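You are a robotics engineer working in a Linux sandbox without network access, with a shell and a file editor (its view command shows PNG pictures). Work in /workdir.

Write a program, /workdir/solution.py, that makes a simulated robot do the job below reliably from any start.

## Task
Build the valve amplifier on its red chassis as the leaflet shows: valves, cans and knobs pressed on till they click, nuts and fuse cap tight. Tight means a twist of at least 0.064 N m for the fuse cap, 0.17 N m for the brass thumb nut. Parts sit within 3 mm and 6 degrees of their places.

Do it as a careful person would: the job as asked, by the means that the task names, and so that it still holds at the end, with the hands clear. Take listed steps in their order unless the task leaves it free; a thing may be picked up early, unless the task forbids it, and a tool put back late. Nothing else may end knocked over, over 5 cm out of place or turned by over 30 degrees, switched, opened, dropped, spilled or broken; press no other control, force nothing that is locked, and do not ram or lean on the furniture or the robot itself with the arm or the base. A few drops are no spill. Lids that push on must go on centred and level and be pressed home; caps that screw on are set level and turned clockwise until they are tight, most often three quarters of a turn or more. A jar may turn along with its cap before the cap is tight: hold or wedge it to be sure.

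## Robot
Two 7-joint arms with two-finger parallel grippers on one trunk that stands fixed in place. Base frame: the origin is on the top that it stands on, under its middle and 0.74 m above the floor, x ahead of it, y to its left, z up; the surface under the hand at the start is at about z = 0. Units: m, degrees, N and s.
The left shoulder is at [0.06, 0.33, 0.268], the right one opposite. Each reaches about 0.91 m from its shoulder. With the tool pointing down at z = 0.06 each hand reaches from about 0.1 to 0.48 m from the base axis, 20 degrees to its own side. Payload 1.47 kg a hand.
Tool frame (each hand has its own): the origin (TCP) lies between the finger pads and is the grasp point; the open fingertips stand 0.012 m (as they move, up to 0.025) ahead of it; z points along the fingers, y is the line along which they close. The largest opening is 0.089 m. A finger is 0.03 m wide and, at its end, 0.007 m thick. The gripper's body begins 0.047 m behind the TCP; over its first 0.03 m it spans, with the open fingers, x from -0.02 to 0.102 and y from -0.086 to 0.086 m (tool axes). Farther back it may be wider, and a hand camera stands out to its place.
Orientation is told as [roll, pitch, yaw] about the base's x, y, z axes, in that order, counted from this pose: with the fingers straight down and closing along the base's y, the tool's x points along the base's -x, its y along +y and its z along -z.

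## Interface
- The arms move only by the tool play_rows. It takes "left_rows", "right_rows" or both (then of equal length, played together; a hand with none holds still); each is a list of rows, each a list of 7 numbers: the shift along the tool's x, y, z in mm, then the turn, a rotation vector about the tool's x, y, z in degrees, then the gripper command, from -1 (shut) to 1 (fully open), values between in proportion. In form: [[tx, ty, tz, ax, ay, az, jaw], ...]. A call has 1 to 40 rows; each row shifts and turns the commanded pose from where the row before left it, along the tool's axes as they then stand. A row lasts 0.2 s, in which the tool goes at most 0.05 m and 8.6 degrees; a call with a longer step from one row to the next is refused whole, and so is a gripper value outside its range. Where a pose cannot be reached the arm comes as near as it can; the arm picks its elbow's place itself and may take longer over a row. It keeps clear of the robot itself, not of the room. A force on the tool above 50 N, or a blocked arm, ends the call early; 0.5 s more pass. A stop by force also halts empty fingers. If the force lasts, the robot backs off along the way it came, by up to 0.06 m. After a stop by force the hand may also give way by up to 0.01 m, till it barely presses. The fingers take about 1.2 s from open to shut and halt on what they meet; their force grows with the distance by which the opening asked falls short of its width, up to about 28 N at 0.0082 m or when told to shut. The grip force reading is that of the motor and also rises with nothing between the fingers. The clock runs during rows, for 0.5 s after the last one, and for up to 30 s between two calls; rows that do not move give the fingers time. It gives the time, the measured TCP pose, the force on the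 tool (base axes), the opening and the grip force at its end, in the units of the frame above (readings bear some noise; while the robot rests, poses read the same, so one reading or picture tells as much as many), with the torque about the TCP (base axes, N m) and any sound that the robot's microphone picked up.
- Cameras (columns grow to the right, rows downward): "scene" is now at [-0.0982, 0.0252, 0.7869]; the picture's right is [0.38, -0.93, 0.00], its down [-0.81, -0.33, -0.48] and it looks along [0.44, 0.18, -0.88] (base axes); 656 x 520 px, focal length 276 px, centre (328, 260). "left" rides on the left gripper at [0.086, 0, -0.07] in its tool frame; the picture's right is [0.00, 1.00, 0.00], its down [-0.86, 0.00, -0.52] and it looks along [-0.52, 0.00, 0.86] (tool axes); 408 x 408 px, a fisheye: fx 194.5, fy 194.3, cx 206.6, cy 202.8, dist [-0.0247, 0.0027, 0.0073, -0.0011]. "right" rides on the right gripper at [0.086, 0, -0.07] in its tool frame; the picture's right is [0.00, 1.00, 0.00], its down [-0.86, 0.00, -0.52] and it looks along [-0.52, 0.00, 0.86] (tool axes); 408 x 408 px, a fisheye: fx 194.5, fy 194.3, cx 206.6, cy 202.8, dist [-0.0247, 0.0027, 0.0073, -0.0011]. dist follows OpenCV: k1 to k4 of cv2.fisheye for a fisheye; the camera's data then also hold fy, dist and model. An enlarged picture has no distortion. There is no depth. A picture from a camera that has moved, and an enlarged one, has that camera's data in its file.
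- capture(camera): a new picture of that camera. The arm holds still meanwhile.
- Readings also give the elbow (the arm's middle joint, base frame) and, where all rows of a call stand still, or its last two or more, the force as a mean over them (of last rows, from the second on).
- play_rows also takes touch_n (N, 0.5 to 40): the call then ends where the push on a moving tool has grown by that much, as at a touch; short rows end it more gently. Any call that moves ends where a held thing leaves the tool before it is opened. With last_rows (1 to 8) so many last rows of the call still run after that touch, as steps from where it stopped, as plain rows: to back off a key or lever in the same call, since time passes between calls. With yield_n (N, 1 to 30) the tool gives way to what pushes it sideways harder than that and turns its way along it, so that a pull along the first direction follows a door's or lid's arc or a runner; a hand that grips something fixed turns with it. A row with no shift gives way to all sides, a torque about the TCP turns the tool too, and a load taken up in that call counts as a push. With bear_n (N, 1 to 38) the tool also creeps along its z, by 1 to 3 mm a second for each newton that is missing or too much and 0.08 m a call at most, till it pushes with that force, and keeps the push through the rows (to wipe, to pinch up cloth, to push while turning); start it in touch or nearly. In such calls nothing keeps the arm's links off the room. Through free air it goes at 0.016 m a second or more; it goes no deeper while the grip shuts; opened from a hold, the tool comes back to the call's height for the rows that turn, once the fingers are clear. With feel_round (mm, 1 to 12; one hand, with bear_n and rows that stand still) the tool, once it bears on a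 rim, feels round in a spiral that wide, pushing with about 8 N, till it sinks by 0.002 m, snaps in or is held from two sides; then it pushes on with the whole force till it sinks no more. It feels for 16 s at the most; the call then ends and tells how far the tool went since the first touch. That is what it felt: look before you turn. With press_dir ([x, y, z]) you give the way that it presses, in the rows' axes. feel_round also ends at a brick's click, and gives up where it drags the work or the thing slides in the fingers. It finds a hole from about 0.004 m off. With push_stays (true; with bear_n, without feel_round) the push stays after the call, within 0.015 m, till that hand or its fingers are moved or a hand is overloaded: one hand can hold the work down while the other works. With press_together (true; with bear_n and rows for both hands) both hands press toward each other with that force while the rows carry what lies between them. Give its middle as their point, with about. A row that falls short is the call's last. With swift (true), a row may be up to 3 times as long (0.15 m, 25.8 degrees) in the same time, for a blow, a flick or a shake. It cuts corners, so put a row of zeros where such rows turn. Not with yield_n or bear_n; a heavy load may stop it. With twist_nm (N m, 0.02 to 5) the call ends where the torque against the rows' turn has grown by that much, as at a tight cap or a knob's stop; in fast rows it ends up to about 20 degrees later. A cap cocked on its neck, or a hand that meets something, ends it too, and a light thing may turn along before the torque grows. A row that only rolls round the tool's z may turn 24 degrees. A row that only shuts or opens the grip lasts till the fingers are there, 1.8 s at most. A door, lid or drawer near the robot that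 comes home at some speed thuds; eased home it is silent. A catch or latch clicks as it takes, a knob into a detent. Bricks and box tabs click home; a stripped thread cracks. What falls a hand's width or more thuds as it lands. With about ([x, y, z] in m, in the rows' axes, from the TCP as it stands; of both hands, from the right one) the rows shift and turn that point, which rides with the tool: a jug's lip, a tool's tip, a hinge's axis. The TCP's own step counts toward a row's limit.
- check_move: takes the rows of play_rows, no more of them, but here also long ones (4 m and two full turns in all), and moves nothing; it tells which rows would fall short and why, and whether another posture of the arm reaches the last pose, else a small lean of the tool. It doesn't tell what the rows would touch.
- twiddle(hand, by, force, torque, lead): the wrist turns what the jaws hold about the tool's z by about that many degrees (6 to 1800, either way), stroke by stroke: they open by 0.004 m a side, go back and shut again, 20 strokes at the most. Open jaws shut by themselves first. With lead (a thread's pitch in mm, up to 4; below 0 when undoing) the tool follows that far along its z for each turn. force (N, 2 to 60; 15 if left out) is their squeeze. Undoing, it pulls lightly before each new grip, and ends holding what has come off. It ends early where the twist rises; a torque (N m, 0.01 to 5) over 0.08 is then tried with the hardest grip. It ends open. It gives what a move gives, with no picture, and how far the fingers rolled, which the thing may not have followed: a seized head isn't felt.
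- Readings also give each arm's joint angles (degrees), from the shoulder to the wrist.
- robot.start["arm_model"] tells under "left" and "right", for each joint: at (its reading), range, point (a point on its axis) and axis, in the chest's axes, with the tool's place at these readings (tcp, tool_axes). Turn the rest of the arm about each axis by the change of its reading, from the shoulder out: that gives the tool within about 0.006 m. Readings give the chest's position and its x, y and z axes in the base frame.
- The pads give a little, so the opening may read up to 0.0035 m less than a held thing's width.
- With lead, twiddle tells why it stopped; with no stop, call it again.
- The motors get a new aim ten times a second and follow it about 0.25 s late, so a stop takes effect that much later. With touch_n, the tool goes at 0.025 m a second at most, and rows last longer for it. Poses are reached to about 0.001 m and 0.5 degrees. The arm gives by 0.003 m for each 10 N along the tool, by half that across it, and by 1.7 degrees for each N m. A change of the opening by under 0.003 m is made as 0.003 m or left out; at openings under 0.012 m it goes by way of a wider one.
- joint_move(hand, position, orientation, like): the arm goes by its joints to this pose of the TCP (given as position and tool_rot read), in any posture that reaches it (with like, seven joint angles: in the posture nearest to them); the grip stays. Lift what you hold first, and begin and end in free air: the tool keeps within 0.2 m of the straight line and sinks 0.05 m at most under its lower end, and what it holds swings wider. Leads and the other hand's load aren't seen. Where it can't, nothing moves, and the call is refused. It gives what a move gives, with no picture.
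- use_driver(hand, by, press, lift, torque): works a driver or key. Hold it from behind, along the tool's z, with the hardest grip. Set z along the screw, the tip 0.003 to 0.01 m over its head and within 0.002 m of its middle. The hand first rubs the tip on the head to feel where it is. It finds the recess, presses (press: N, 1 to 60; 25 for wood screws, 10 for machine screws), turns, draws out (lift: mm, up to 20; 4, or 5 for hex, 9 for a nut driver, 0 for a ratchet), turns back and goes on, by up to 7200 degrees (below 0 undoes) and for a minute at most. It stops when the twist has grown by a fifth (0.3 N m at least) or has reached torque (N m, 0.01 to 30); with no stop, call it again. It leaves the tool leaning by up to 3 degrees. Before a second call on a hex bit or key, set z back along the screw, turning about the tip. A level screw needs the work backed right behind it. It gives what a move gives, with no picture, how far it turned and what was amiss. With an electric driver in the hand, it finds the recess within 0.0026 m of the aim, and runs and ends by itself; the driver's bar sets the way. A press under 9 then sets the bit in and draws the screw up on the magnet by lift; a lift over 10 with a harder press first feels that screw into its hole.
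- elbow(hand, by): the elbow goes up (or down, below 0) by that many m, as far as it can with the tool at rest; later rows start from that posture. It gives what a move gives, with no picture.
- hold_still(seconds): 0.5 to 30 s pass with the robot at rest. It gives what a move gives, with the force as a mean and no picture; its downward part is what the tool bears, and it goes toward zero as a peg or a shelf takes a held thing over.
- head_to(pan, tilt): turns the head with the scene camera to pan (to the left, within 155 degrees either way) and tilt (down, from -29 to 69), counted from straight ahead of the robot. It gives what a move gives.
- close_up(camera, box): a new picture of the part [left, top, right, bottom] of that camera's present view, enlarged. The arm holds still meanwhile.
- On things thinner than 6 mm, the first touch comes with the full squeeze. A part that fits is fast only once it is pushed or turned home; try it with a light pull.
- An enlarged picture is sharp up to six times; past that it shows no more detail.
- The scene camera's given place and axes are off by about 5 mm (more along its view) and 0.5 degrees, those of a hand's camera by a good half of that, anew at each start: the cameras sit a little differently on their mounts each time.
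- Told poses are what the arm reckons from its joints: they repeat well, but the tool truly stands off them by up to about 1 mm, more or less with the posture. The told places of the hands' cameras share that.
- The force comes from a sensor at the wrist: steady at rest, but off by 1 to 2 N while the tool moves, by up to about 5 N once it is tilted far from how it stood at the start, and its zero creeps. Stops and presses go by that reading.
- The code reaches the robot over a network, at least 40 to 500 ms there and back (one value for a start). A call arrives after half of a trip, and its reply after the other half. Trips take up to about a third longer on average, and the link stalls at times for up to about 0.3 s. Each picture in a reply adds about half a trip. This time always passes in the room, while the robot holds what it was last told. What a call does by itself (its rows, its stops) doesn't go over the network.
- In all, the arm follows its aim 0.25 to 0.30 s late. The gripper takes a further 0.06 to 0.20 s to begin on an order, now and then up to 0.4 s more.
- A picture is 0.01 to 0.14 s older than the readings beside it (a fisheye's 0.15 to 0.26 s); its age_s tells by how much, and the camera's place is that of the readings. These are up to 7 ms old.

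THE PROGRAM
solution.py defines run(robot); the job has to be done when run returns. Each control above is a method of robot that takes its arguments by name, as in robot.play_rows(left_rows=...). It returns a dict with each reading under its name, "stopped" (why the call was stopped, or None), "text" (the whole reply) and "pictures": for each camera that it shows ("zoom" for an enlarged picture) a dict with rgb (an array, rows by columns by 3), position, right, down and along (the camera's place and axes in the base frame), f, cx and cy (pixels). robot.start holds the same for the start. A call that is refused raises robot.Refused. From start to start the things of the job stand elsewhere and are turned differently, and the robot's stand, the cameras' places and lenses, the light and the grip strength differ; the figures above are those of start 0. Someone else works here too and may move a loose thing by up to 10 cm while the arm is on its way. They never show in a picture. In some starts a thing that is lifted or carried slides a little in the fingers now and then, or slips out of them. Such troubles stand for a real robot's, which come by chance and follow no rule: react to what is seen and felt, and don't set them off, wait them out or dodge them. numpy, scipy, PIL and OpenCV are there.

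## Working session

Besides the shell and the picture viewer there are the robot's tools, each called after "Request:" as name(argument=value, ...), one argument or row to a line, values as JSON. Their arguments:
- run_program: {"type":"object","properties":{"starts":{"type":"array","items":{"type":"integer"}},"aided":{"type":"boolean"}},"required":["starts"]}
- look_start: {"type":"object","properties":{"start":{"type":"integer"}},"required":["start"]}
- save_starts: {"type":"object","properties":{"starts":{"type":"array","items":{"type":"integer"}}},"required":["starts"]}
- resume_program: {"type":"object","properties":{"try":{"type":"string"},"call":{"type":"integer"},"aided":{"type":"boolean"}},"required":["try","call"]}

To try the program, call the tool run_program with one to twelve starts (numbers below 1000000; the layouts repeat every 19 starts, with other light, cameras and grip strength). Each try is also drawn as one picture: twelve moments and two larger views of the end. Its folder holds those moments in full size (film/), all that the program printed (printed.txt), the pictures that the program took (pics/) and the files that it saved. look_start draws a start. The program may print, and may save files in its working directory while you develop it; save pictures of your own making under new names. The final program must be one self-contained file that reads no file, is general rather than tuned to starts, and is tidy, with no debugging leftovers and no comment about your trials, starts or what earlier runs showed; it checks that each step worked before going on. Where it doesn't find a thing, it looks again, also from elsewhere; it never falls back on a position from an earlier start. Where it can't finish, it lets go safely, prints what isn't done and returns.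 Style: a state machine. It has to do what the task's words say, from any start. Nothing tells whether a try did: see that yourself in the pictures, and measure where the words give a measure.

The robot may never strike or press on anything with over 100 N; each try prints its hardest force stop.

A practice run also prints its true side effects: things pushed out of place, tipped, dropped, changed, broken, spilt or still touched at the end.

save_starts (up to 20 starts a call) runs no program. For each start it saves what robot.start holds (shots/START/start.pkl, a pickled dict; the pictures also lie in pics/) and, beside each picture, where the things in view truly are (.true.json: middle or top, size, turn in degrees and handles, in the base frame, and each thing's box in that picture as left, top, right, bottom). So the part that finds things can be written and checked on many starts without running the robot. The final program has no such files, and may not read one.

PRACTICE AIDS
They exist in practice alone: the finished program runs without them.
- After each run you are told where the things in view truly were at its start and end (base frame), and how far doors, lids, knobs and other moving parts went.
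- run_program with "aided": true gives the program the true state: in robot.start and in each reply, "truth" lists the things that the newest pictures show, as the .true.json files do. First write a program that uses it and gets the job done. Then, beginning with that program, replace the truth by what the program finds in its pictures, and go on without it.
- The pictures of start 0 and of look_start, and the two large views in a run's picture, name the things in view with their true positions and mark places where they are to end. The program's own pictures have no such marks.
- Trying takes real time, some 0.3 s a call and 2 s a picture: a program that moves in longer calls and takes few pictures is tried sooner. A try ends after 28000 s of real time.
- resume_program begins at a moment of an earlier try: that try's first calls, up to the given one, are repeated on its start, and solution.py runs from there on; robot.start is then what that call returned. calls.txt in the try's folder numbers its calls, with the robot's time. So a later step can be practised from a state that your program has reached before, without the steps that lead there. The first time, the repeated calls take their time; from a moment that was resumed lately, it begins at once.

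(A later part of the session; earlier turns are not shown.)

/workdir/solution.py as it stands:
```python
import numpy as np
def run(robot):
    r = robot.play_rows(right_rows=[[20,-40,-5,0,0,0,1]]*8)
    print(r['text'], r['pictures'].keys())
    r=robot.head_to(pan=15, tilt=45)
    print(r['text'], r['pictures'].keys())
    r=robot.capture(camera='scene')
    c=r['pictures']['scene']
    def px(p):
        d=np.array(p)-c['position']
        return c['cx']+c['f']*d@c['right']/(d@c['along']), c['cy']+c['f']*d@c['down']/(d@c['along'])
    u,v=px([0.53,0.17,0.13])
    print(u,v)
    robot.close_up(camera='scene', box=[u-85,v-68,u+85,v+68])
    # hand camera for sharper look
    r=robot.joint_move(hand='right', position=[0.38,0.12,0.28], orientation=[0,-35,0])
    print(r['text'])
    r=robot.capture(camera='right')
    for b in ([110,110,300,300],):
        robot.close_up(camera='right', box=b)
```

View /workdir/pics/leaf.png

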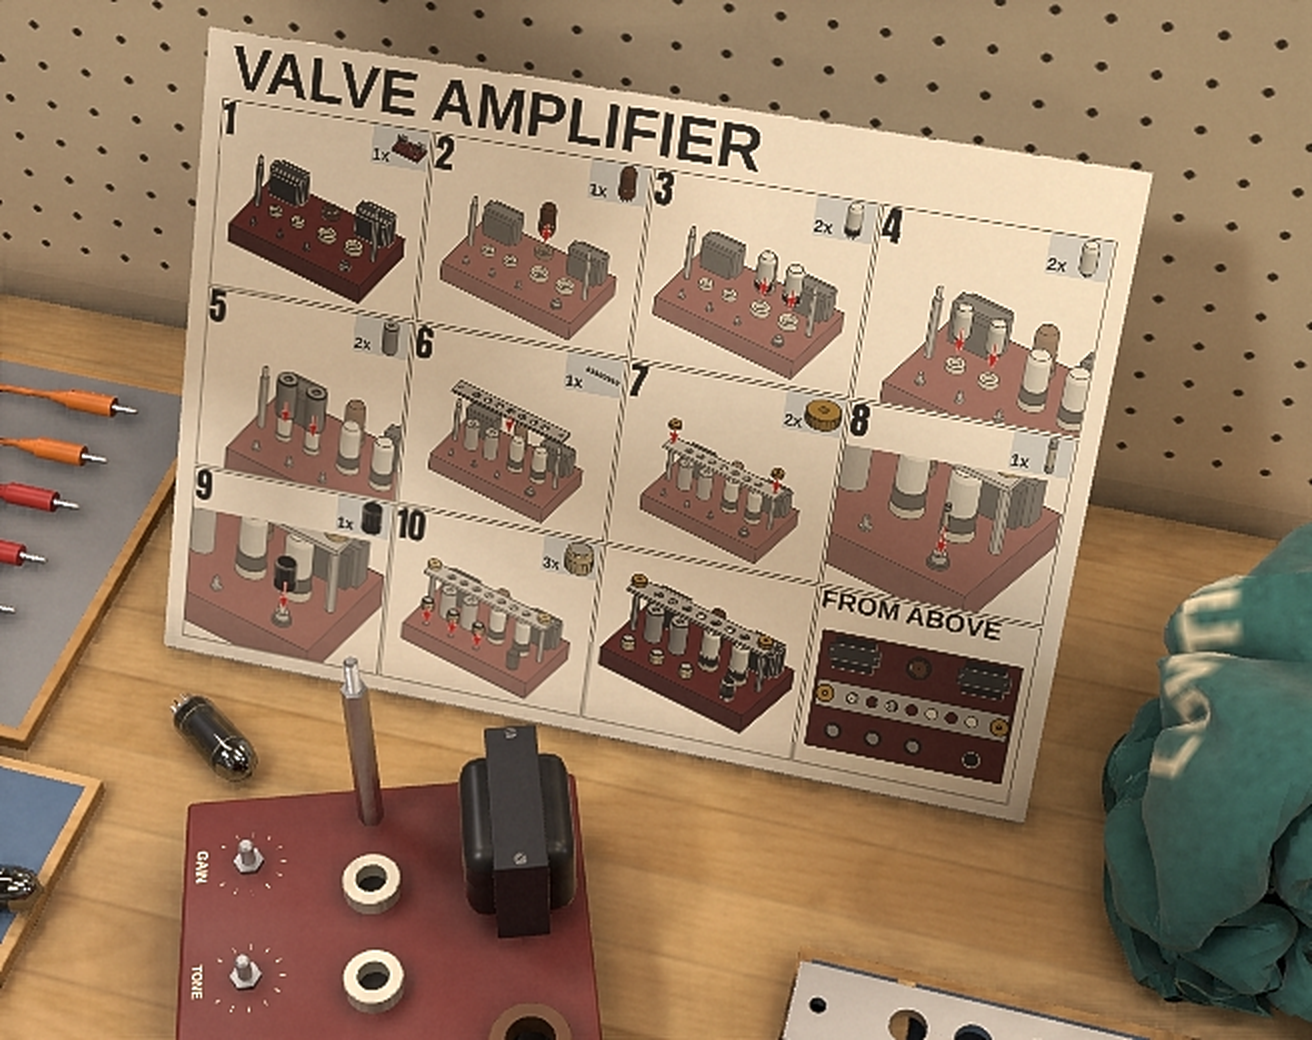

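```bash
cd /workdir; python3 - <<'EOF'
import json,glob,pickle
import numpy as np
from collections import defaultdict
D=defaultdict(list)
for s in range(19):
    th={}
    for c in ['scene','left','right']:
        for t in json.load(open(f'shots/{s}/pics/000_{c}.true.json'))['things']:
            th[(t['name'],tuple(t['centre']))]=t
    for k,t in sorted(th.items()):
        D[t['name']].append((s,t))
    st=pickle.load(open(f'shots/{s}/start.pkl','rb'))
    print(s,st['left_position'],st['right_position'],st['head pan, tilt'],st['chest position'], round(st['pictures']['scene']['f']), round(st['pictures']['left']['f']))
for n,l in D.items():
    print(n,l[0][1]['size'])
    if n in('amplifier chassis','fuse','valve guard'):
        print('  ',' '.join(f"{s}:{int(t['centre'][0]*1000)},{int(t['centre'][1]*1000)},y{int(t['yaw'])},t{t['tilt']}" for s,t in l))
    else:
        print('  ',' '.join(f"{s}:{int(t['centre'][0]*1000)},{int(t['centre'][1]*1000)},t{t['tilt']}" for s,t in l))
EOF
```

```text
0 [0.3788, 0.4916, 0.3482] [0.4548, 0.086, 0.2854] [22.2, 61.4] [-0.0001, -0.0001, 0.2679] 276 194
1 [0.3566, 0.4826, 0.3581] [0.3892, 0.0464, 0.2953] [21.1, 61.9] [0.0001, -0.0002, 0.268] 316 194
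2 [0.3476, 0.4995, 0.3757] [0.3864, 0.0635, 0.3282] [23.8, 62.3] [0.0, 0.0001, 0.2682] 273 194
3 [0.3846, 0.5257, 0.3739] [0.3888, 0.0464, 0.3464] [13.7, 62.9] [0.0001, -0.0002, 0.2679] 326 194
4 [0.4127, 0.5153, 0.2921] [0.3915, 0.0135, 0.3695] [20.5, 62.0] [0.0002, -0.0, 0.2681] 323 194
5 [0.3645, 0.5056, 0.3384] [0.3898, 0.0365, 0.3335] [21.8, 65.4] [-0.0, 0.0, 0.2681] 339 194
6 [0.0682, 0.7303, 0.376] [0.3886, 0.0484, 0.3602] [24.2, 62.2] [0.0, -0.0002, 0.2679] 296 194
7 [0.3778, 0.5178, 0.3349] [0.4565, 0.0758, 0.2773] [15.8, 58.6] [0.0002, -0.0, 0.268] 255 194
8 [0.4284, 0.4654, 0.3246] [0.3854, 0.0687, 0.3131] [14.0, 60.7] [0.0, -0.0, 0.2679] 305 194
9 [0.4101, 0.5063, 0.2825] [0.4596, 0.0542, 0.2669] [22.0, 60.5] [-0.0, 0.0001, 0.2681] 257 194
10 [0.0683, 0.7304, 0.3597] [0.4535, 0.0913, 0.2831] [18.8, 61.8] [-0.0, -0.0001, 0.2679] 333 194
11 [0.3902, 0.5094, 0.3349] [0.3917, 0.0055, 0.3565] [20.2, 62.1] [-0.0, 0.0001, 0.2681] 287 194
12 [0.1866, 0.7102, 0.2752] [0.462, 0.019, 0.2988] [23.1, 64.3] [-0.0, -0.0, 0.2679] 247 194
13 [0.3921, 0.4506, 0.3407] [0.3851, 0.0736, 0.3514] [25.0, 61.2] [-0.0, -0.0, 0.268] 271 194
14 [0.0683, 0.7304, 0.3132] [0.4622, 0.0224, 0.3246] [22.2, 65.5] [0.0, 0.0002, 0.268] 270 194
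15 [0.3266, 0.5024, 0.3761] [0.4552, 0.0814, 0.3059] [17.8, 60.9] [0.0, 0.0002, 0.2681] 299 194
16 [0.0679, 0.7307, 0.3358] [0.3873, 0.0582, 0.2923] [20.4, 61.8] [-0.0, 0.0002, 0.2681] 305 194
17 [0.0688, 0.73, 0.3453] [0.3844, 0.0746, 0.3539] [16.4, 60.5] [-0.0002, 0.0001, 0.2679] 287 194
18 [0.3969, 0.436, 0.3245] [0.386, 0.0667, 0.3241] [12.4, 60.6] [0.0001, 0.0001, 0.2679] 304 194
amplifier chassis [0.27, 0.17, 0.153]
   0:291,206,y-159,t0 1:285,213,y-90,t0 2:297,196,y-3,t0 3:275,225,y-90,t0 4:291,204,y176,t0 5:275,225,y-90,t0 6:252,224,y-99,t0 7:306,222,y5,t0 8:311,188,y174,t0 9:275,225,y-90,t0 10:290,231,y-147,t0 11:275,225,y-90,t0 12:275,225,y-90,t0 13:303,228,y16,t0 14:275,225,y-90,t0 15:292,208,y22,t0 16:284,204,y176,t0 17:299,256,y-7,t0 18:296,250,y178,t0
brass thumb nut [0.024, 0.024, 0.014]
   0:181,-152,t21 0:198,-94,t0 1:196,-172,t0 1:206,-113,t0 2:255,-85,t0 2:321,-108,t0 3:181,-118,t21 3:273,-117,t0 4:181,-182,t24 4:233,-58,t0 5:79,-127,t0 5:255,-199,t0 6:216,-184,t0 6:267,-122,t0 7:318,-199,t0 7:322,75,t90 8:178,-61,t40 8:208,-160,t0 9:260,-58,t0 9:261,-106,t0 10:220,-200,t0 10:280,-211,t50 11:192,-155,t0 11:292,-212,t42 12:223,-129,t0 12:254,-200,t0 13:199,-111,t0 13:202,-183,t0 14:230,-155,t0 14:292,-186,t0 15:178,-181,t90 15:180,-62,t20 16:176,-170,t90 16:304,-215,t90 17:191,-102,t0 17:250,-112,t0 18:177,-152,t90 18:181,-77,t49
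cream knob [0.023, 0.023, 0.019]
   0:213,371,t86 0:262,649,t180 0:415,510,t0 1:319,545,t0 1:381,403,t0 1:399,542,t0 2:242,517,t0 2:343,436,t0 2:367,554,t0 3:249,557,t0 3:270,500,t0 3:272,430,t0 4:194,434,t0 4:269,399,t0 4:379,617,t90 5:179,600,t30 5:221,503,t0 5:234,396,t0 6:208,549,t0 6:262,533,t0 6:383,645,t180 7:139,450,t180 7:357,463,t0 7:394,526,t0 8:196,479,t0 8:249,532,t0 8:303,612,t31 9:200,609,t30 9:255,451,t0 9:341,399,t0 10:147,535,t180 10:205,571,t0 10:386,466,t0 11:342,435,t0 11:381,413,t0 11:393,472,t0 12:196,587,t0 12:294,541,t0 12:393,583,t0 13:196,491,t0 13:244,515,t0 13:259,593,t0 14:199,401,t0 14:249,511,t0 14:303,611,t29 15:236,446,t0 15:323,523,t0 15:406,581,t0 16:141,500,t180 16:309,550,t0 16:352,401,t0 17:332,495,t0 17:342,607,t0 17:356,402,t0 18:196,451,t0 18:242,428,t0 18:254,477,t0
fuse [0.006, 0.006, 0.032]
   0:230,10,y-90,t0 1:230,-3,y-89,t0 2:230,10,y-90,t0 3:230,10,y-90,t0 4:230,10,y-90,t0 5:230,10,y-90,t0 7:237,11,y-91,t0 8:230,10,y-90,t0 9:230,10,y-90,t0 10:230,10,y-90,t0 11:230,10,y-90,t0 12:230,10,y-90,t0 13:230,10,y-90,t0 14:230,10,y-90,t0 15:230,10,y-90,t0 16:230,10,y-90,t0 18:230,10,y-90,t0
fuse cap [0.023, 0.023, 0.032]
   0:255,-60,t90 1:231,-58,t0 2:200,-162,t90 3:210,-185,t90 4:256,-196,t90 5:253,-73,t90 6:171,-113,t88 7:219,-75,t90 8:235,-98,t88 9:217,-92,t88 10:347,-248,t88 11:235,-201,t90 12:230,-45,t0 13:172,-41,t88 14:222,-196,t90 15:324,-264,t88 16:259,-106,t90 17:230,-45,t0 18:263,-152,t88
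power valve [0.032, 0.032, 0.083]
   0:305,-70,t0 0:305,10,t0 1:305,-2,t0 1:316,-52,t91 2:179,-63,t104 2:284,-181,t91 3:260,-216,t103 3:305,10,t0 4:305,-70,t0 4:306,43,t91 5:305,-70,t0 5:305,10,t0 6:305,-70,t0 6:305,-24,t91 7:255,-172,t91 7:329,-42,t91 8:307,-109,t91 8:322,44,t91 9:305,10,t0 9:318,-100,t91 10:284,-94,t91 10:305,10,t0 11:305,-70,t0 11:313,-23,t91 12:282,-103,t91 12:310,48,t91 13:257,-143,t91 13:305,10,t0 14:84,-108,t91 14:305,10,t0 15:305,-70,t0 15:313,-23,t91 16:302,58,t91 16:305,10,t0 17:305,-70,t0 17:305,10,t0 18:305,-70,t0 18:316,-21,t91
rectifier valve [0.03, 0.03, 0.071]
   0:306,-185,t92 1:249,-186,t92 2:320,-24,t92 3:314,-212,t108 4:242,-103,t92 5:293,-122,t92 6:304,-187,t92 7:271,-106,t92 8:210,-268,t92 9:280,-169,t92 10:144,-38,t92 11:305,-150,t0 12:100,-44,t92 13:251,-60,t92 14:294,-108,t92 15:211,-122,t92 16:334,-117,t92 17:270,-284,t92 18:334,-228,t102
screening can [0.029, 0.028, 0.063]
   0:181,501,t77 0:346,510,t90 1:271,399,t90 1:301,609,t77 2:310,537,t90 2:358,486,t90 3:385,357,t90 3:419,437,t90 4:387,393,t90 4:402,472,t90 5:284,377,t90 5:323,581,t90 6:236,412,t90 6:406,494,t90 7:301,588,t90 7:393,593,t90 8:322,563,t90 8:374,569,t90 9:318,453,t90 9:406,601,t90 10:337,552,t90 10:363,410,t90 11:227,551,t90 11:304,537,t90 12:278,596,t90 12:361,392,t90 13:357,609,t77 13:414,430,t106 14:241,600,t90 14:372,391,t96 15:216,594,t90 15:259,333,t90 16:251,438,t90 16:381,478,t90 17:122,425,t90 17:418,462,t90 18:358,423,t90 18:405,401,t90
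small valve [0.021, 0.021, 0.056]
   0:336,412,t90 0:444,349,t90 1:202,594,t90 1:261,489,t90 2:244,458,t90 2:285,585,t90 3:328,406,t90 3:352,529,t90 4:223,531,t90 4:285,452,t90 5:318,461,t90 5:399,409,t90 6:115,547,t90 6:260,587,t90 7:270,432,t90 7:383,343,t90 8:332,318,t90 8:357,340,t90 9:212,497,t90 9:299,568,t90 10:296,461,t90 10:338,464,t90 11:287,472,t90 11:343,578,t90 12:246,422,t90 12:346,470,t90 13:223,313,t90 13:345,529,t90 14:208,442,t90 14:303,465,t90 15:277,595,t90 15:408,451,t90 16:145,563,t90 16:273,563,t90 17:260,580,t90 17:303,444,t90 18:366,579,t90 18:399,490,t90
valve guard [0.26, 0.038, 0.006]
   0:375,-70,y-90,t0 1:376,-81,y-89,t0 2:375,-70,y-90,t0 3:375,-70,y-90,t0 4:375,-70,y-90,t0 5:375,-70,y-90,t0 6:375,-70,y-90,t0 7:381,-70,y-91,t0 8:375,-70,y-90,t0 9:375,-70,y-90,t0 10:375,-70,y-90,t0 11:375,-70,y-90,t0 12:375,-70,y-90,t0 13:375,-70,y-90,t0 14:375,-70,y-90,t0 15:375,-70,y-90,t0 16:375,-70,y-90,t0 17:375,-70,y-90,t0 18:375,-70,y-90,t0
amplifier leaflet [0.42, 0.193, 0.265]
   6:578,193,t0 17:582,189,t0
```

```bash
cd /workdir; python3 - <<'EOF'
from PIL import Image
W=Image.new('RGB',(4*400,3*300))
for i,s in enumerate(range(1,13)):
    im=Image.open(f'shots/{s}/pics/000_scene.png').crop((180,90,520,345)).resize((400,300),Image.LANCZOS)
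    W.paste(im,((i%4)*400,(i//4)*300))
W.save('pics/m.png')
EOF
```

```text
(no output)
```

View /workdir/pics/m.png

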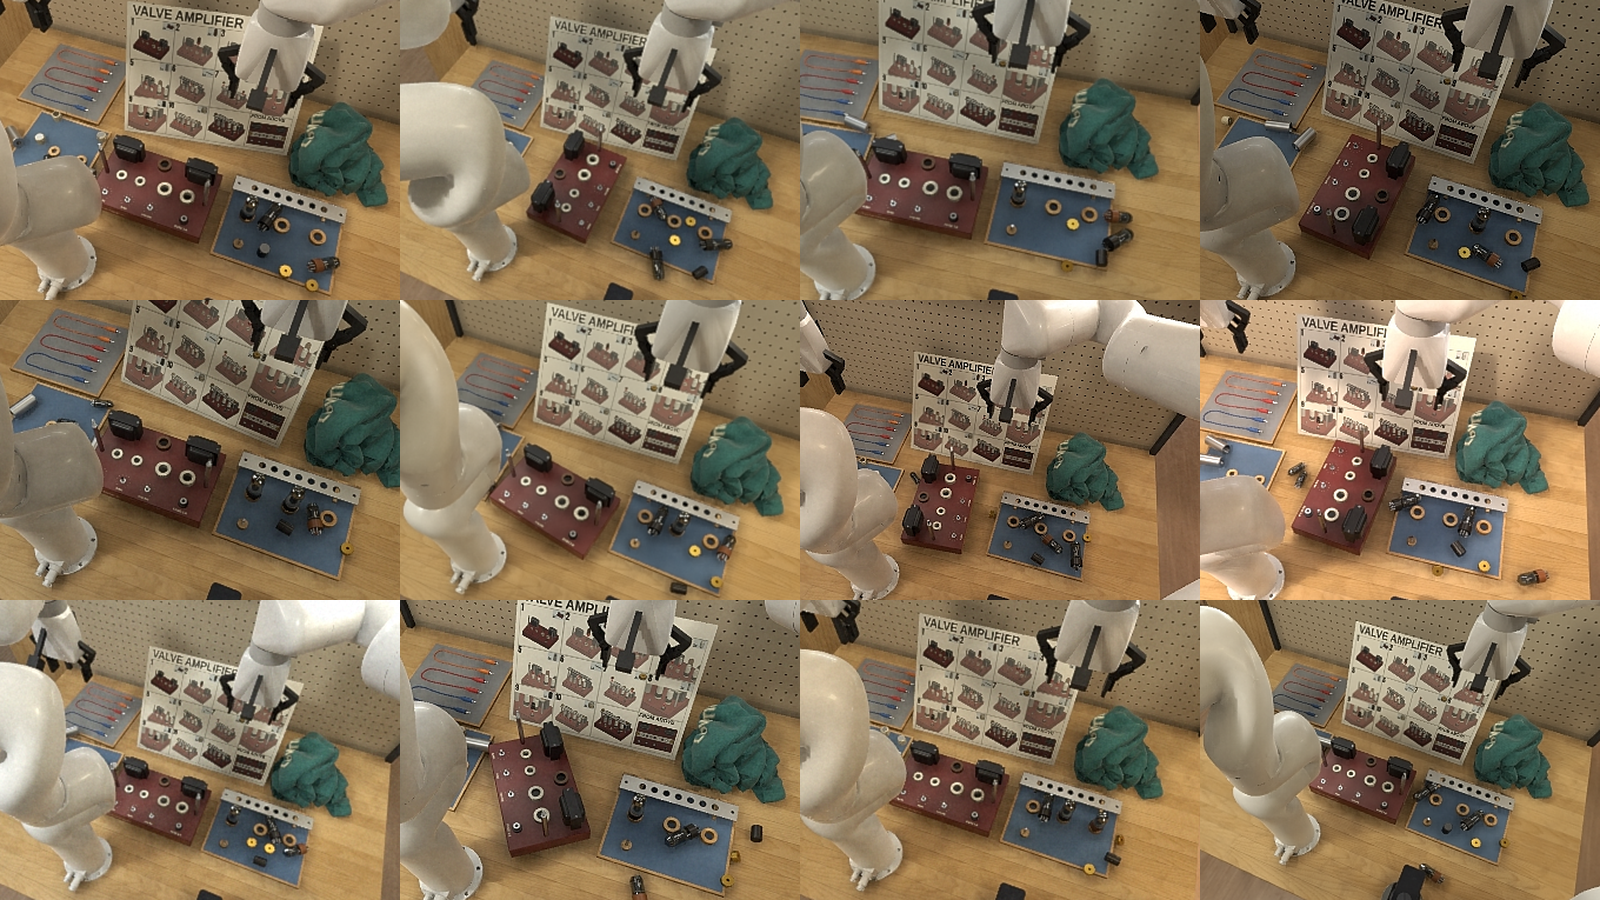

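```bash
cd /workdir; cat runs/002_start0/pics/005_zoom.json; echo; python3 -c "
import importlib
for m in ['torch','sklearn','numba','matplotlib','mujoco','skimage','jax']:
    try: importlib.import_module(m); print(m,'yes')
    except Exception as e: print(m,'no')
"; which gcc cc
mkdir -p dev; cat > dev/base.py <<'EOF'
import numpy as np, time, pickle
from scipy.spatial.transform import Rotation as Rot
R0=np.diag([-1.,1.,-1.])
def rot_of(rpy): return Rot.from_euler('xyz',rpy,degrees=True).as_matrix()@R0
def rpy_of(R): return Rot.from_matrix(R@R0).as_euler('xyz',degrees=True)
def jaw_of(w): return float(np.clip(2*w/0.0887-1,-1,1))
class Bot:
    def __init__(s,robot):
        s.robot=robot; s.r=dict(robot.start); s.jaw={h:jaw_of(s.r[h+'_grip_width']) for h in('left','right')}; s.n=0
    def call(s,name,**kw):
        r=getattr(s.robot,name)(**kw); s.n+=1
        if 'left_position' in r: s.r=r
        return r
    def pose(s,h): return np.array(s.r[h+'_position']),rot_of(s.r[h+'_tool_rot'])
    def rows(s,h,p,R,jaw=None,step=0.045,turn=8):
        p0,Ra=s.pose(h)
        if p is None: p=p0
        if R is None: R=Ra
        if jaw is not None: s.jaw[h]=jaw
        rv=Rot.from_matrix(Ra.T@R).as_rotvec()
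        n=int(max(1,np.ceil(np.linalg.norm(p-p0)/step),np.ceil(np.degrees(np.linalg.norm(rv))/turn)))
        out=[];Rk=Ra;dR=Rot.from_rotvec(rv/n).as_matrix()
        for k in range(n):
            out.append([*(Rk.T@(p-p0)/n*1000),*np.degrees(rv/n),s.jaw[h]]); Rk=Rk@dR
        return [[float(x) for x in r] for r in out]
    def move(s,h,p=None,R=None,jaw=None,step=0.045,turn=8,**kw):
        rows=s.rows(h,None if p is None else np.array(p,float),R,jaw,step,turn)
        for i in range(0,len(rows),40):
            r=s.call('play_rows',**{h+'_rows':rows[i:i+40]},**kw)
        return r
    def grip(s,h,w,**kw):
        s.jaw[h]=jaw_of(w)
        return s.call('play_rows',**{h+'_rows':[[0,0,0,0,0,0,s.jaw[h]]]},**kw)
    def jm(s,h,p,R,**kw):
        return s.call('joint_move',hand=h,position=[float(x) for x in p],orientation=[float(x) for x in rpy_of(R)],**kw)
    def show(s,h,tag=''):
        r=s.r
        extra=[l for l in r['text'].split('\n') if not l.startswith(('left_','right_','time','chest','head pan','left joints','right joints'))]
        print(s.n,tag,'t',r['time'],r[h+'_position'],r[h+'_tool_rot'],'F',r[h+'_ft_force'],'T',r[h+'_wrist_torque'],'w',r[h+'_grip_width'],r[h+'_grip_force'],r['stopped'] or '',extra or '')
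    def look(s,h,P,half):
        """zoom of camera h round the point P, half = half angle in degrees"""
        if h=='scene':
            c=s.scene; d=np.array(P)-c['position']; z=d@c['along']
            u,v=c['cx']+c['f']*(d@c['right'])/z,c['cy']+c['f']*(d@c['down'])/z
            a=c['f']*np.tan(np.radians(half))
            return s.call('close_up',camera=h,box=[u-a*656/520,v-a,u+a*656/520,v+a])['pictures']['zoom']
        p,R=s.pose(h); d=R.T@(np.array(P)-p)-np.array([0.086,0,-0.07])
        x,y,z=d[1],d@[-0.8553,0,-0.5181],d@[-0.5181,0,0.8553]
        th=np.arctan2(np.hypot(x,y),z); k=194.5*th*(1-0.0247*th**2+0.0027*th**4+0.0073*th**6)/max(np.hypot(x,y),1e-9)
        u,v=206.6+k*x,202.8+k*y; a=194.5*np.radians(half)
        return s.call('close_up',camera=h,box=[float(u-a),float(v-a),float(u+a),float(v+a)])['pictures']['zoom']
def aim(P,dist,yaw,pitch):
    """tool pose whose camera looks at P from dist"""
    R=rot_of([0,pitch,yaw]); al=R@np.array([-0.5181,0,0.8553])
    return np.array(P)-al*dist-R@np.array([0.086,0,-0.07]),R
EOF
cat > dev/e1.py <<'EOF'
def run(robot):
    b=Bot(robot); t0=time.time()
    b.move('left',[0.25,0.62,0.3],rot_of([0,0,20])); b.show('left')
    C=[0.275,0.225,0.05]
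    for yaw,pitch,dist in [(0,25,0.38),(0,-10,0.36),(45,0,0.38),(90,0,0.38),(90,25,0.38),(135,10,0.38),(180,10,0.38)]:
        p,R=aim(C,dist,yaw,pitch)
        try:
            b.jm('right',p,R)
        except robot.Refused as e:
            print('refused',e); continue
        b.show('right',str((yaw,pitch)))
        for y in (0.145,0.225,0.305):
            b.look('right',[0.275,y,0.07],14)
        print(time.time()-t0)
EOF
cat dev/base.py dev/e1.py > solution.py
```

```text
{"position": [0.2922, 0.4919, 0.4188], "right": [-0.0, 1.0, 0.0001], "down": [0.8552, 0.0, 0.5182], "along": [0.5182, 0.0001, -0.8552], "f": 277.9, "cx": 164.5, "cy": 455.3, "age_s": 0.209}
torch no
sklearn no
numba no
matplotlib no
mujoco yes
skimage no
jax no
which: no gcc in (/usr/local/sbin:/usr/local/bin:/usr/sbin:/usr/bin:/sbin:/bin)
which: no cc in (/usr/local/sbin:/usr/local/bin:/usr/sbin:/usr/bin:/sbin:/bin)
```

Request:
run_program(
  starts=[5],
)

```text
start 5: the program ran to its end; ended at 16 s after 23 calls; force stops 0; side effects: none; picture: runs/004_start5/film.png
truly, at the start (base frame, m): amplifier chassis middle [0.275, 0.225, 0.077], turned -90.0 degrees; fuse middle [0.23, 0.01, 0.025], turned -90.0 degrees; valve guard middle [0.375, -0.07, 0.02], turned -90.0 degrees; small valve middle [0.318, 0.461, 0.019], turned -171.0 degrees; screening can middle [0.284, 0.377, 0.014], turned -90.0 degrees; power valve middle [0.305, 0.01, 0.053], turned -90.0 degrees; small valve middle [0.399, 0.409, 0.02], turned -167.0 degrees; screening can middle [0.323, 0.581, 0.023], turned 68.0 degrees; power valve middle [0.305, -0.07, 0.053], turned -90.0 degrees; rectifier valve middle [0.293, -0.122, 0.024], turned 21.0 degrees; cream knob middle [0.221, 0.503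, 0.019], turned -80.0 degrees; cream knob middle [0.179, 0.6, 0.014], turned -36.0 degrees; cream knob middle [0.234, 0.396, 0.019], turned 85.0 degrees; fuse cap middle [0.253, -0.073, 0.021], turned -85.0 degrees; brass thumb nut middle [0.255, -0.199, 0.016], turned -16.0 degrees; brass thumb nut middle [0.079, -0.127, 0.007], turned 168.0 degrees
truly, at the end (base frame, m): amplifier chassis middle [0.275, 0.225, 0.077], turned -90.0 degrees; fuse middle [0.23, 0.01, 0.025], turned -90.0 degrees; valve guard middle [0.375, -0.07, 0.02], turned -90.0 degrees; small valve middle [0.318, 0.461, 0.019], turned -171.0 degrees; screening can middle [0.284, 0.377, 0.014], turned -90.0 degrees; power valve middle [0.305, 0.01, 0.053], turned -90.0 degrees; small valve middle [0.399, 0.409, 0.02], turned -167.0 degrees; screening can middle [0.323, 0.581, 0.023], turned 68.0 degrees; power valve middle [0.305, -0.07, 0.053], turned -90.0 degrees; rectifier valve middle [0.293, -0.122, 0.024], turned 21.0 degrees; cream knob middle [0.221, 0.503, 0.019], turned -80.0 degrees; cream knob middle [0.179, 0.6, 0.014], turned -36.0 degrees; cream knob middle [0.234, 0.396, 0.019], turned 85.0 degrees; fuse cap middle [0.253, -0.073, 0.021], turned -85.0 degrees; brass thumb nut middle [0.255, -0.199, 0.016], turned -16.0 degrees; brass thumb nut middle [0.079, -0.127, 0.007], turned 168.0 degrees
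1  t 1.7 [0.2495, 0.6202, 0.3] [0.0, 0.1, 19.8] F [-0.1, 0.0, 0.0] T [0.0, 0.0, 0.0] w 0.0888 0.1  
2 (0, 25) t 3.6 [0.282, 0.225, 0.3283] [0.1, 24.8, 0.1] F [-0.3, 0.1, 0.1] T [-0.01, -0.06, 0.02] w 0.0888 0.2  
13.173963785171509
refused it found no way there; nothing moved
6 (45, 0) t 6.0 [0.1967, 0.1461, 0.3047] [0.1, -0.1, 45.2] F [-0.4, 0.0, -0.1] T [0.0, -0.05, -0.01] w 0.0888 0.0  
23.117063522338867
10 (90, 0) t 12.1 [0.2749, 0.1135, 0.3044] [0.1, 0.2, 90.0] F [-0.4, 0.2, 0.0] T [-0.02, -0.06, 0.01] w 0.0888 0.1  
33.08752512931824
refused it found no way there; nothing moved
14 (135, 10) t 13.9 [0.3212, 0.1792, 0.3205] [0.2, 9.9, 135.0] F [0.3, 0.3, 0.2] T [-0.04, 0.04, -0.02] w 0.0888 0.0  
37.63085889816284
18 (180, 10) t 15.9 [0.3405, 0.2248, 0.3208] [0.2, 10.0, 179.9] F [0.4, 0.3, -0.4] T [-0.06, 0.04, -0.02] w 0.0888 0.0  
41.937416553497314
```

```bash
cd /workdir; cat > dev/mont.py <<'EOF'
import sys,glob
from PIL import Image, ImageDraw
def mont(files,out='pics/m.png',cols=4,w=400):
    ims=[Image.open(f).convert('RGB') for f in files]
    h=max(int(w*i.height/i.width) for i in ims)
    W=Image.new('RGB',(cols*w,((len(ims)+cols-1)//cols)*h))
    for k,(i,f) in enumerate(zip(ims,files)):
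        i=i.resize((w,int(w*i.height/i.width)),Image.LANCZOS) if i.width!=w else i
        ImageDraw.Draw(i).text((3,3),f.split('/')[-1][:-4],fill=(255,255,0))
        W.paste(i,((k%cols)*w,(k//cols)*h))
    W.save(out)
if __name__=='__main__':
    mont(sys.argv[3:],cols=int(sys.argv[1]),w=int(sys.argv[2]))
EOF
python3 dev/mont.py 3 408 runs/004_start5/pics/{003,004,005,011,012,013,019,020,021}_zoom.png
```

```text
Traceback (most recent call last):
  File "/workdir/dev/mont.py", line 13, in <module>
    mont(sys.argv[3:],cols=int(sys.argv[1]),w=int(sys.argv[2]))
    ~~~~^^^^^^^^^^^^^^^^^^^^^^^^^^^^^^^^^^^^^^^^^^^^^^^^^^^^^^^
  File "/workdir/dev/mont.py", line 4, in mont
    ims=[Image.open(f).convert('RGB') for f in files]
         ~~~~~~~~~~^^^
FileNotFoundError: [Errno 2] No such file or directory: 'runs/004_start5/pics/012_zoom.png'
```

View /workdir/pics/m.png

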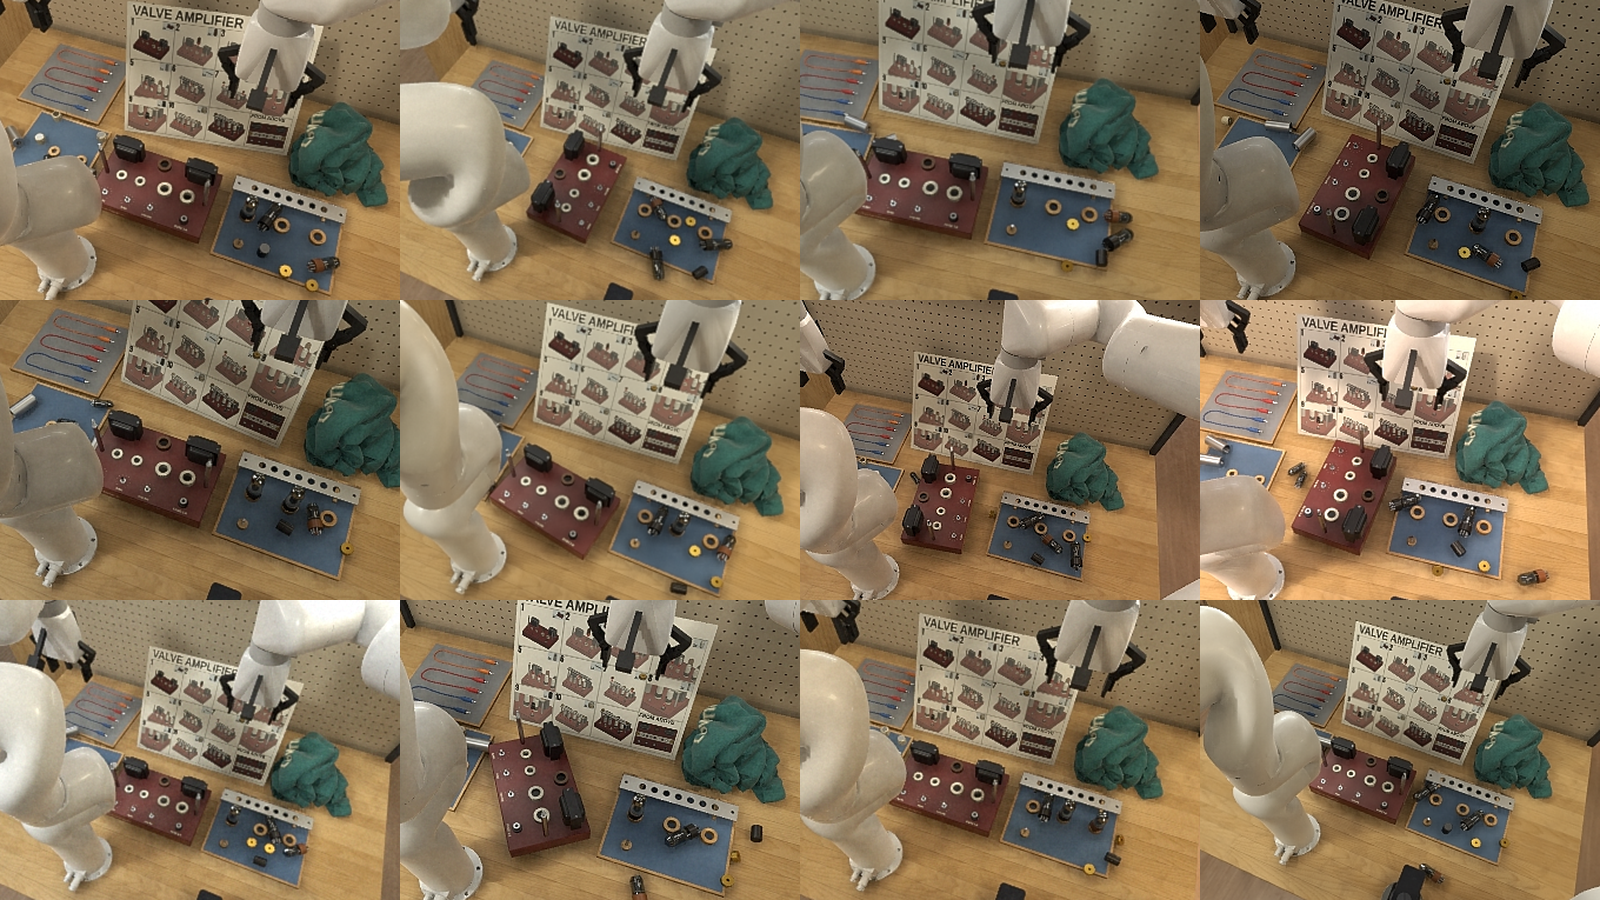

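```bash
cd /workdir; ls runs/004_start5/pics/*zoom.png | xargs -n1 basename | tr '\n' ' '; python3 dev/mont.py 3 408 $(ls runs/004_start5/pics/*zoom.png | sed -n '1,3p;7,9p;13,15p')
```

```text
003_zoom.png 004_zoom.png 005_zoom.png 009_zoom.png 010_zoom.png 011_zoom.png 014_zoom.png 015_zoom.png 016_zoom.png 019_zoom.png 020_zoom.png 021_zoom.png 023_zoom.png 024_zoom.png 025_zoom.png 
```

View /workdir/pics/m.png

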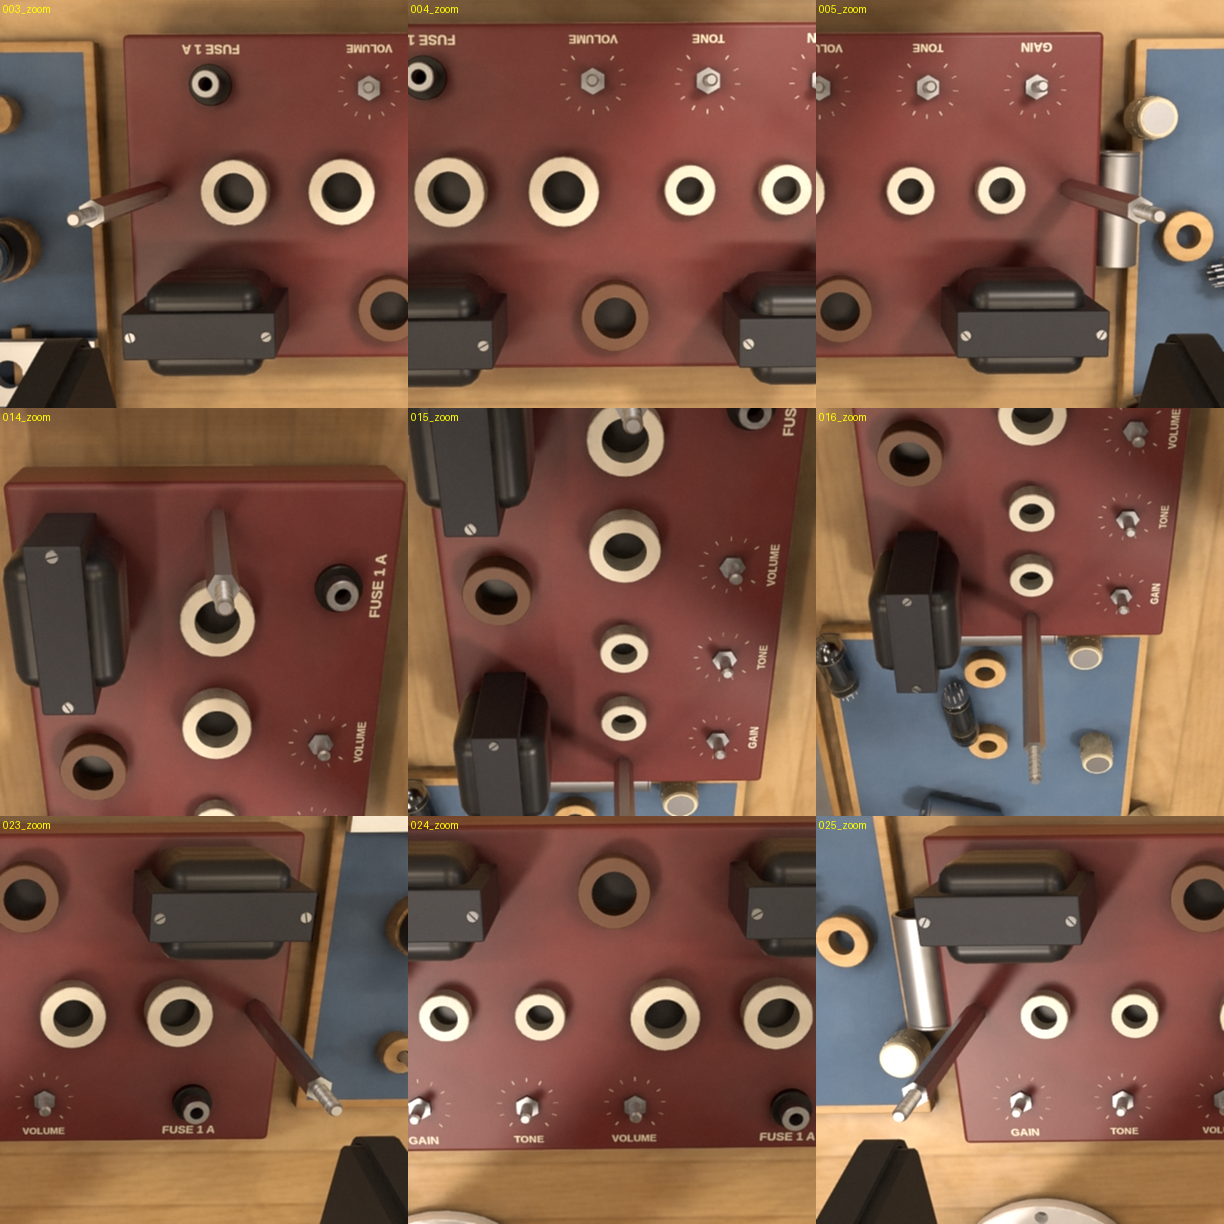

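```bash
cd /workdir; cat > dev/pic.py <<'EOF'
import json,glob,numpy as np
from PIL import Image
def load(f):
    if f.endswith('.png'): f=f[:-4]
    c=json.load(open(f+'.json'))
    for k in('position','right','down','along'): c[k]=np.array(c[k],float)
    c['rgb']=np.array(Image.open(f+'.png').convert('RGB')); c['name']=f
    return c
EOF
cat > dev/geo1.py <<'EOF'
import sys; sys.path.insert(0,'dev')
from pic import *
from scipy.optimize import least_squares
from scipy.spatial.transform import Rotation as Rot
import cv2
from scipy.ndimage import map_coordinates, gaussian_filter
P={int(f.split('/')[-1][:3]):load(f) for f in glob.glob('runs/004_start5/pics/*zoom.png')}
def cam(c,he):
    R=np.stack([c['right'],c['down'],c['along']],1)
    return c['position']+R@he[:3]*1e-3, R@Rot.from_rotvec(np.radians(he[3:6])).as_matrix()
def proj(c,he,X):
    p,R=cam(c,he); d=(X-p)@R
    return np.stack([c['cx']+c['f']*d[...,0]/d[...,2],c['cy']+c['f']*d[...,1]/d[...,2]],-1)
def W(q): q=np.asarray(q)*1e-3; return np.stack([0.275+q[...,1],0.225-q[...,0],q[...,2]],-1)
obs={'p2':{3:(234,192),4:(42,191),14:(217,213),23:(179,198)},'p1':{3:(341,191),4:(155,190),14:(217,318),15:(217,143),23:(72,201),24:(257,201)},
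's2':{4:(282,190),5:(94,190),15:(216,245),24:(132,200)},'s1':{4:(378,189),5:(186,190),15:(216,315),16:(215,172),25:(229,201)},
'r':{4:(207,316),14:(93,365),15:(88,186),24:(206,77)},
'postB':{3:(73,219),14:(224,198),23:(337,295)},'postA':{5:(343,215),16:(219,370),25:(82,300)},
'fuse':{3:(205,84),14:(342,189),23:(196,297)},'k3':{3:(368,87),4:(184,80),14:(323,347),24:(227,297)},'k2':{4:(301,79),5:(113,86),15:(320,265),24:(117,297)},'k1':{5:(228,85),15:(313,346),25:(199,293)},
'scB1':{3:(129,338),14:(51,149),23:(306,102)},'scB2':{3:(266,337),14:(68,299),23:(159,103)},'scA2':{4:(340,344),5:(149,336),15:(86,338),25:(254,105)},'scA1':{5:(285,335),16:(101,281),25:(108,106)}}
N=list(obs)
def res(x):
    r=[]
    for i,n in enumerate(N):
        for k,uv in obs[n].items(): r+=list(proj(P[k],x[:6],W(x[6+3*i:9+3*i]))-uv)
    return np.r_[r,x[:3]/3,x[3:6]/0.3]
x=least_squares(res,np.r_[np.zeros(6),np.tile([0,0,50.],len(N))]).x
print(x[:6].round(2),np.std(res(x)))
for i,n in enumerate(N): print(n,x[6+3*i:9+3*i].round(1))
# refine with ring edges
he=x[:6]; G={n:x[6+3*i:9+3*i] for i,n in enumerate(N)}
rings=[('p1',16.5,10),('p2',16.5,10),('s1',12,6.3),('s2',12,6.3)]
y=np.r_[he,np.concatenate([np.r_[G[n],a,b] for n,a,b in rings])]
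t=np.linspace(0,2*np.pi,72,endpoint=False)
def circ(q,r): return W(np.stack([q[0]+r*np.cos(t),q[1]+r*np.sin(t),q[2]+0*t],1))
for it in range(4):
    M=[]
    for k,c in P.items():
        g=gaussian_filter(c['rgb'][...,1].astype(float),0.7)
        for i in range(4):
            q=y[6+5*i:11+5*i]
            for j,sg in((3,-1),(4,1)):
                a=proj(c,y,circ(q,q[j])); n=proj(c,y,circ(q,q[j]+.1))-a; 
                tg=np.roll(a,-1,0)-np.roll(a,1,0); nn=np.stack([tg[:,1],-tg[:,0]],1); nn/=np.linalg.norm(nn,axis=1)[:,None]; n=nn*np.sign((nn*n).sum(1))[:,None]
                s=np.arange(-4,4.01,.25); S=a[:,None]+n[:,None]*s[None,:,None]
                v=map_coordinates(g,[S[...,1]-.5,S[...,0]-.5],order=3,cval=0); d=np.gradient(v,axis=1)*sg; m=d.argmax(1)
                ok=(d.max(1)>6)&(m>0)&(m<len(s)-1)&(a.min(1)>6)&(a.max(1)<402)
                M.append((k,i,j,ok,a+n*s[m][:,None],n))
    def r2(y):
        return np.concatenate([((proj(P[k],y,circ(y[6+5*i:],y[6+5*i+j]))-e)*n).sum(1)[ok] for k,i,j,ok,e,n in M]+[y[:3]/3,y[3:6]/.3])
    y=least_squares(r2,y,loss='soft_l1',f_scale=.5).x
print(y[:6].round(2),np.std(r2(y))); print(y[6:].reshape(4,5).round(2))
EOF
python3 dev/geo1.py
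```

```text
[-1.68 -2.28 -0.12 -0.38  0.08  0.13] 0.7594433284962777
p2 [78.1 -5.8 55.7]
p1 [24.9 -6.3 56.2]
s2 [-34.4  -6.   54.6]
s1 [-79.5  -6.3  55.7]
r [ 0.9 54.1 56.9]
postB [119.3  -6.  151.5]
postA [-117.2   -6.7  151.5]
fuse [ 90.1 -58.9  60.7]
k3 [ 10.9 -57.1  58.3]
k2 [-43.  -57.1  58.7]
k1 [-98.8 -57.8  58.2]
scB1 [118.8  55.5  98.3]
scB2 [57.3 55.4 97.6]
scA2 [-55.4  55.   98.5]
scA1 [-116.6   54.9   98.8]
[  0.59   3.79 -99.5    0.56  -0.2    1.63] 1.0150379050853715
[[  30.26   -8.37   58.59   20.5    12.49]
 [  97.71  -10.13   58.46   20.5    12.52]
 [-101.81   -5.19   54.47   14.82    8.19]
 [ -44.49   -6.51   54.7    14.83    8.18]]
```

```bash
cd /workdir; cat > dev/e2.py <<'EOF'
def CH(X,Y,z): return np.array([0.275+Y*1e-3,0.225-X*1e-3,z*1e-3])
def tr(b,name):
    r=b.call('capture',camera='scene')
    print('   truth',[(t['centre'],t['yaw'],t['tilt']) for t in r['truth'] if t['name'] in name])
def run(robot):
    b=Bot(robot); t0=time.time(); h='right'
    R=rot_of([0,0,-90])
    b.move('left',[0.25,0.62,0.3],rot_of([0,0,20]))
    b.move(h,[0.20,-0.06,0.2],R,jaw=jaw_of(0.03)); b.show(h)
    b.move(h,[0.13,-0.06,0.04],R); b.show(h)
    b.move(h,[0.13,-0.06,0.015],R,step=0.001,touch_n=2); b.show(h,'table')
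    b.move(h,[0.13,-0.06,0.05],R); b.show(h)
    b.move(h,[0.19,-0.02,0.045],R); b.show(h)
    b.move(h,[0.19,-0.02,0.02],R,step=0.001,touch_n=2); b.show(h,'mat')
    b.move(h,[0.19,-0.02,0.15],R,jaw=jaw_of(0.046)); b.show(h)
    b.move(h,[0.305,0.01,0.15],R); b.show(h)
    b.move(h,[0.305,0.01,0.091],R); b.show(h)
    b.move(h,[0.305,0.01,0.091],R); b.show(h)
    b.grip(h,0); b.show(h,'grip')
    b.move(h,[0.305,0.01,0.25],R); b.show(h)
    b.call('capture',camera='right')
    T=CH(25,-6,0)
    b.move(h,T+[0,0,0.25],R); b.show(h)
    b.move(h,T+[0,0,0.14],R); b.show(h)
    b.call('capture',camera='right')
    for k in range(14):
        r=b.call('play_rows',right_rows=[[0,0,2,0,0,0,-1]]); b.show(h,'dn')
        if r['right_ft_force'][2]>30: break
    tr(b,('power valve','amplifier chassis'))
    b.grip(h,0.046); b.show(h)
    b.move(h,T+[0,0,0.25],R); b.show(h)
    tr(b,('power valve','amplifier chassis'))
    print(time.time()-t0)
EOF
cat dev/base.py dev/e2.py > solution.py
```

```text
(no output)
```

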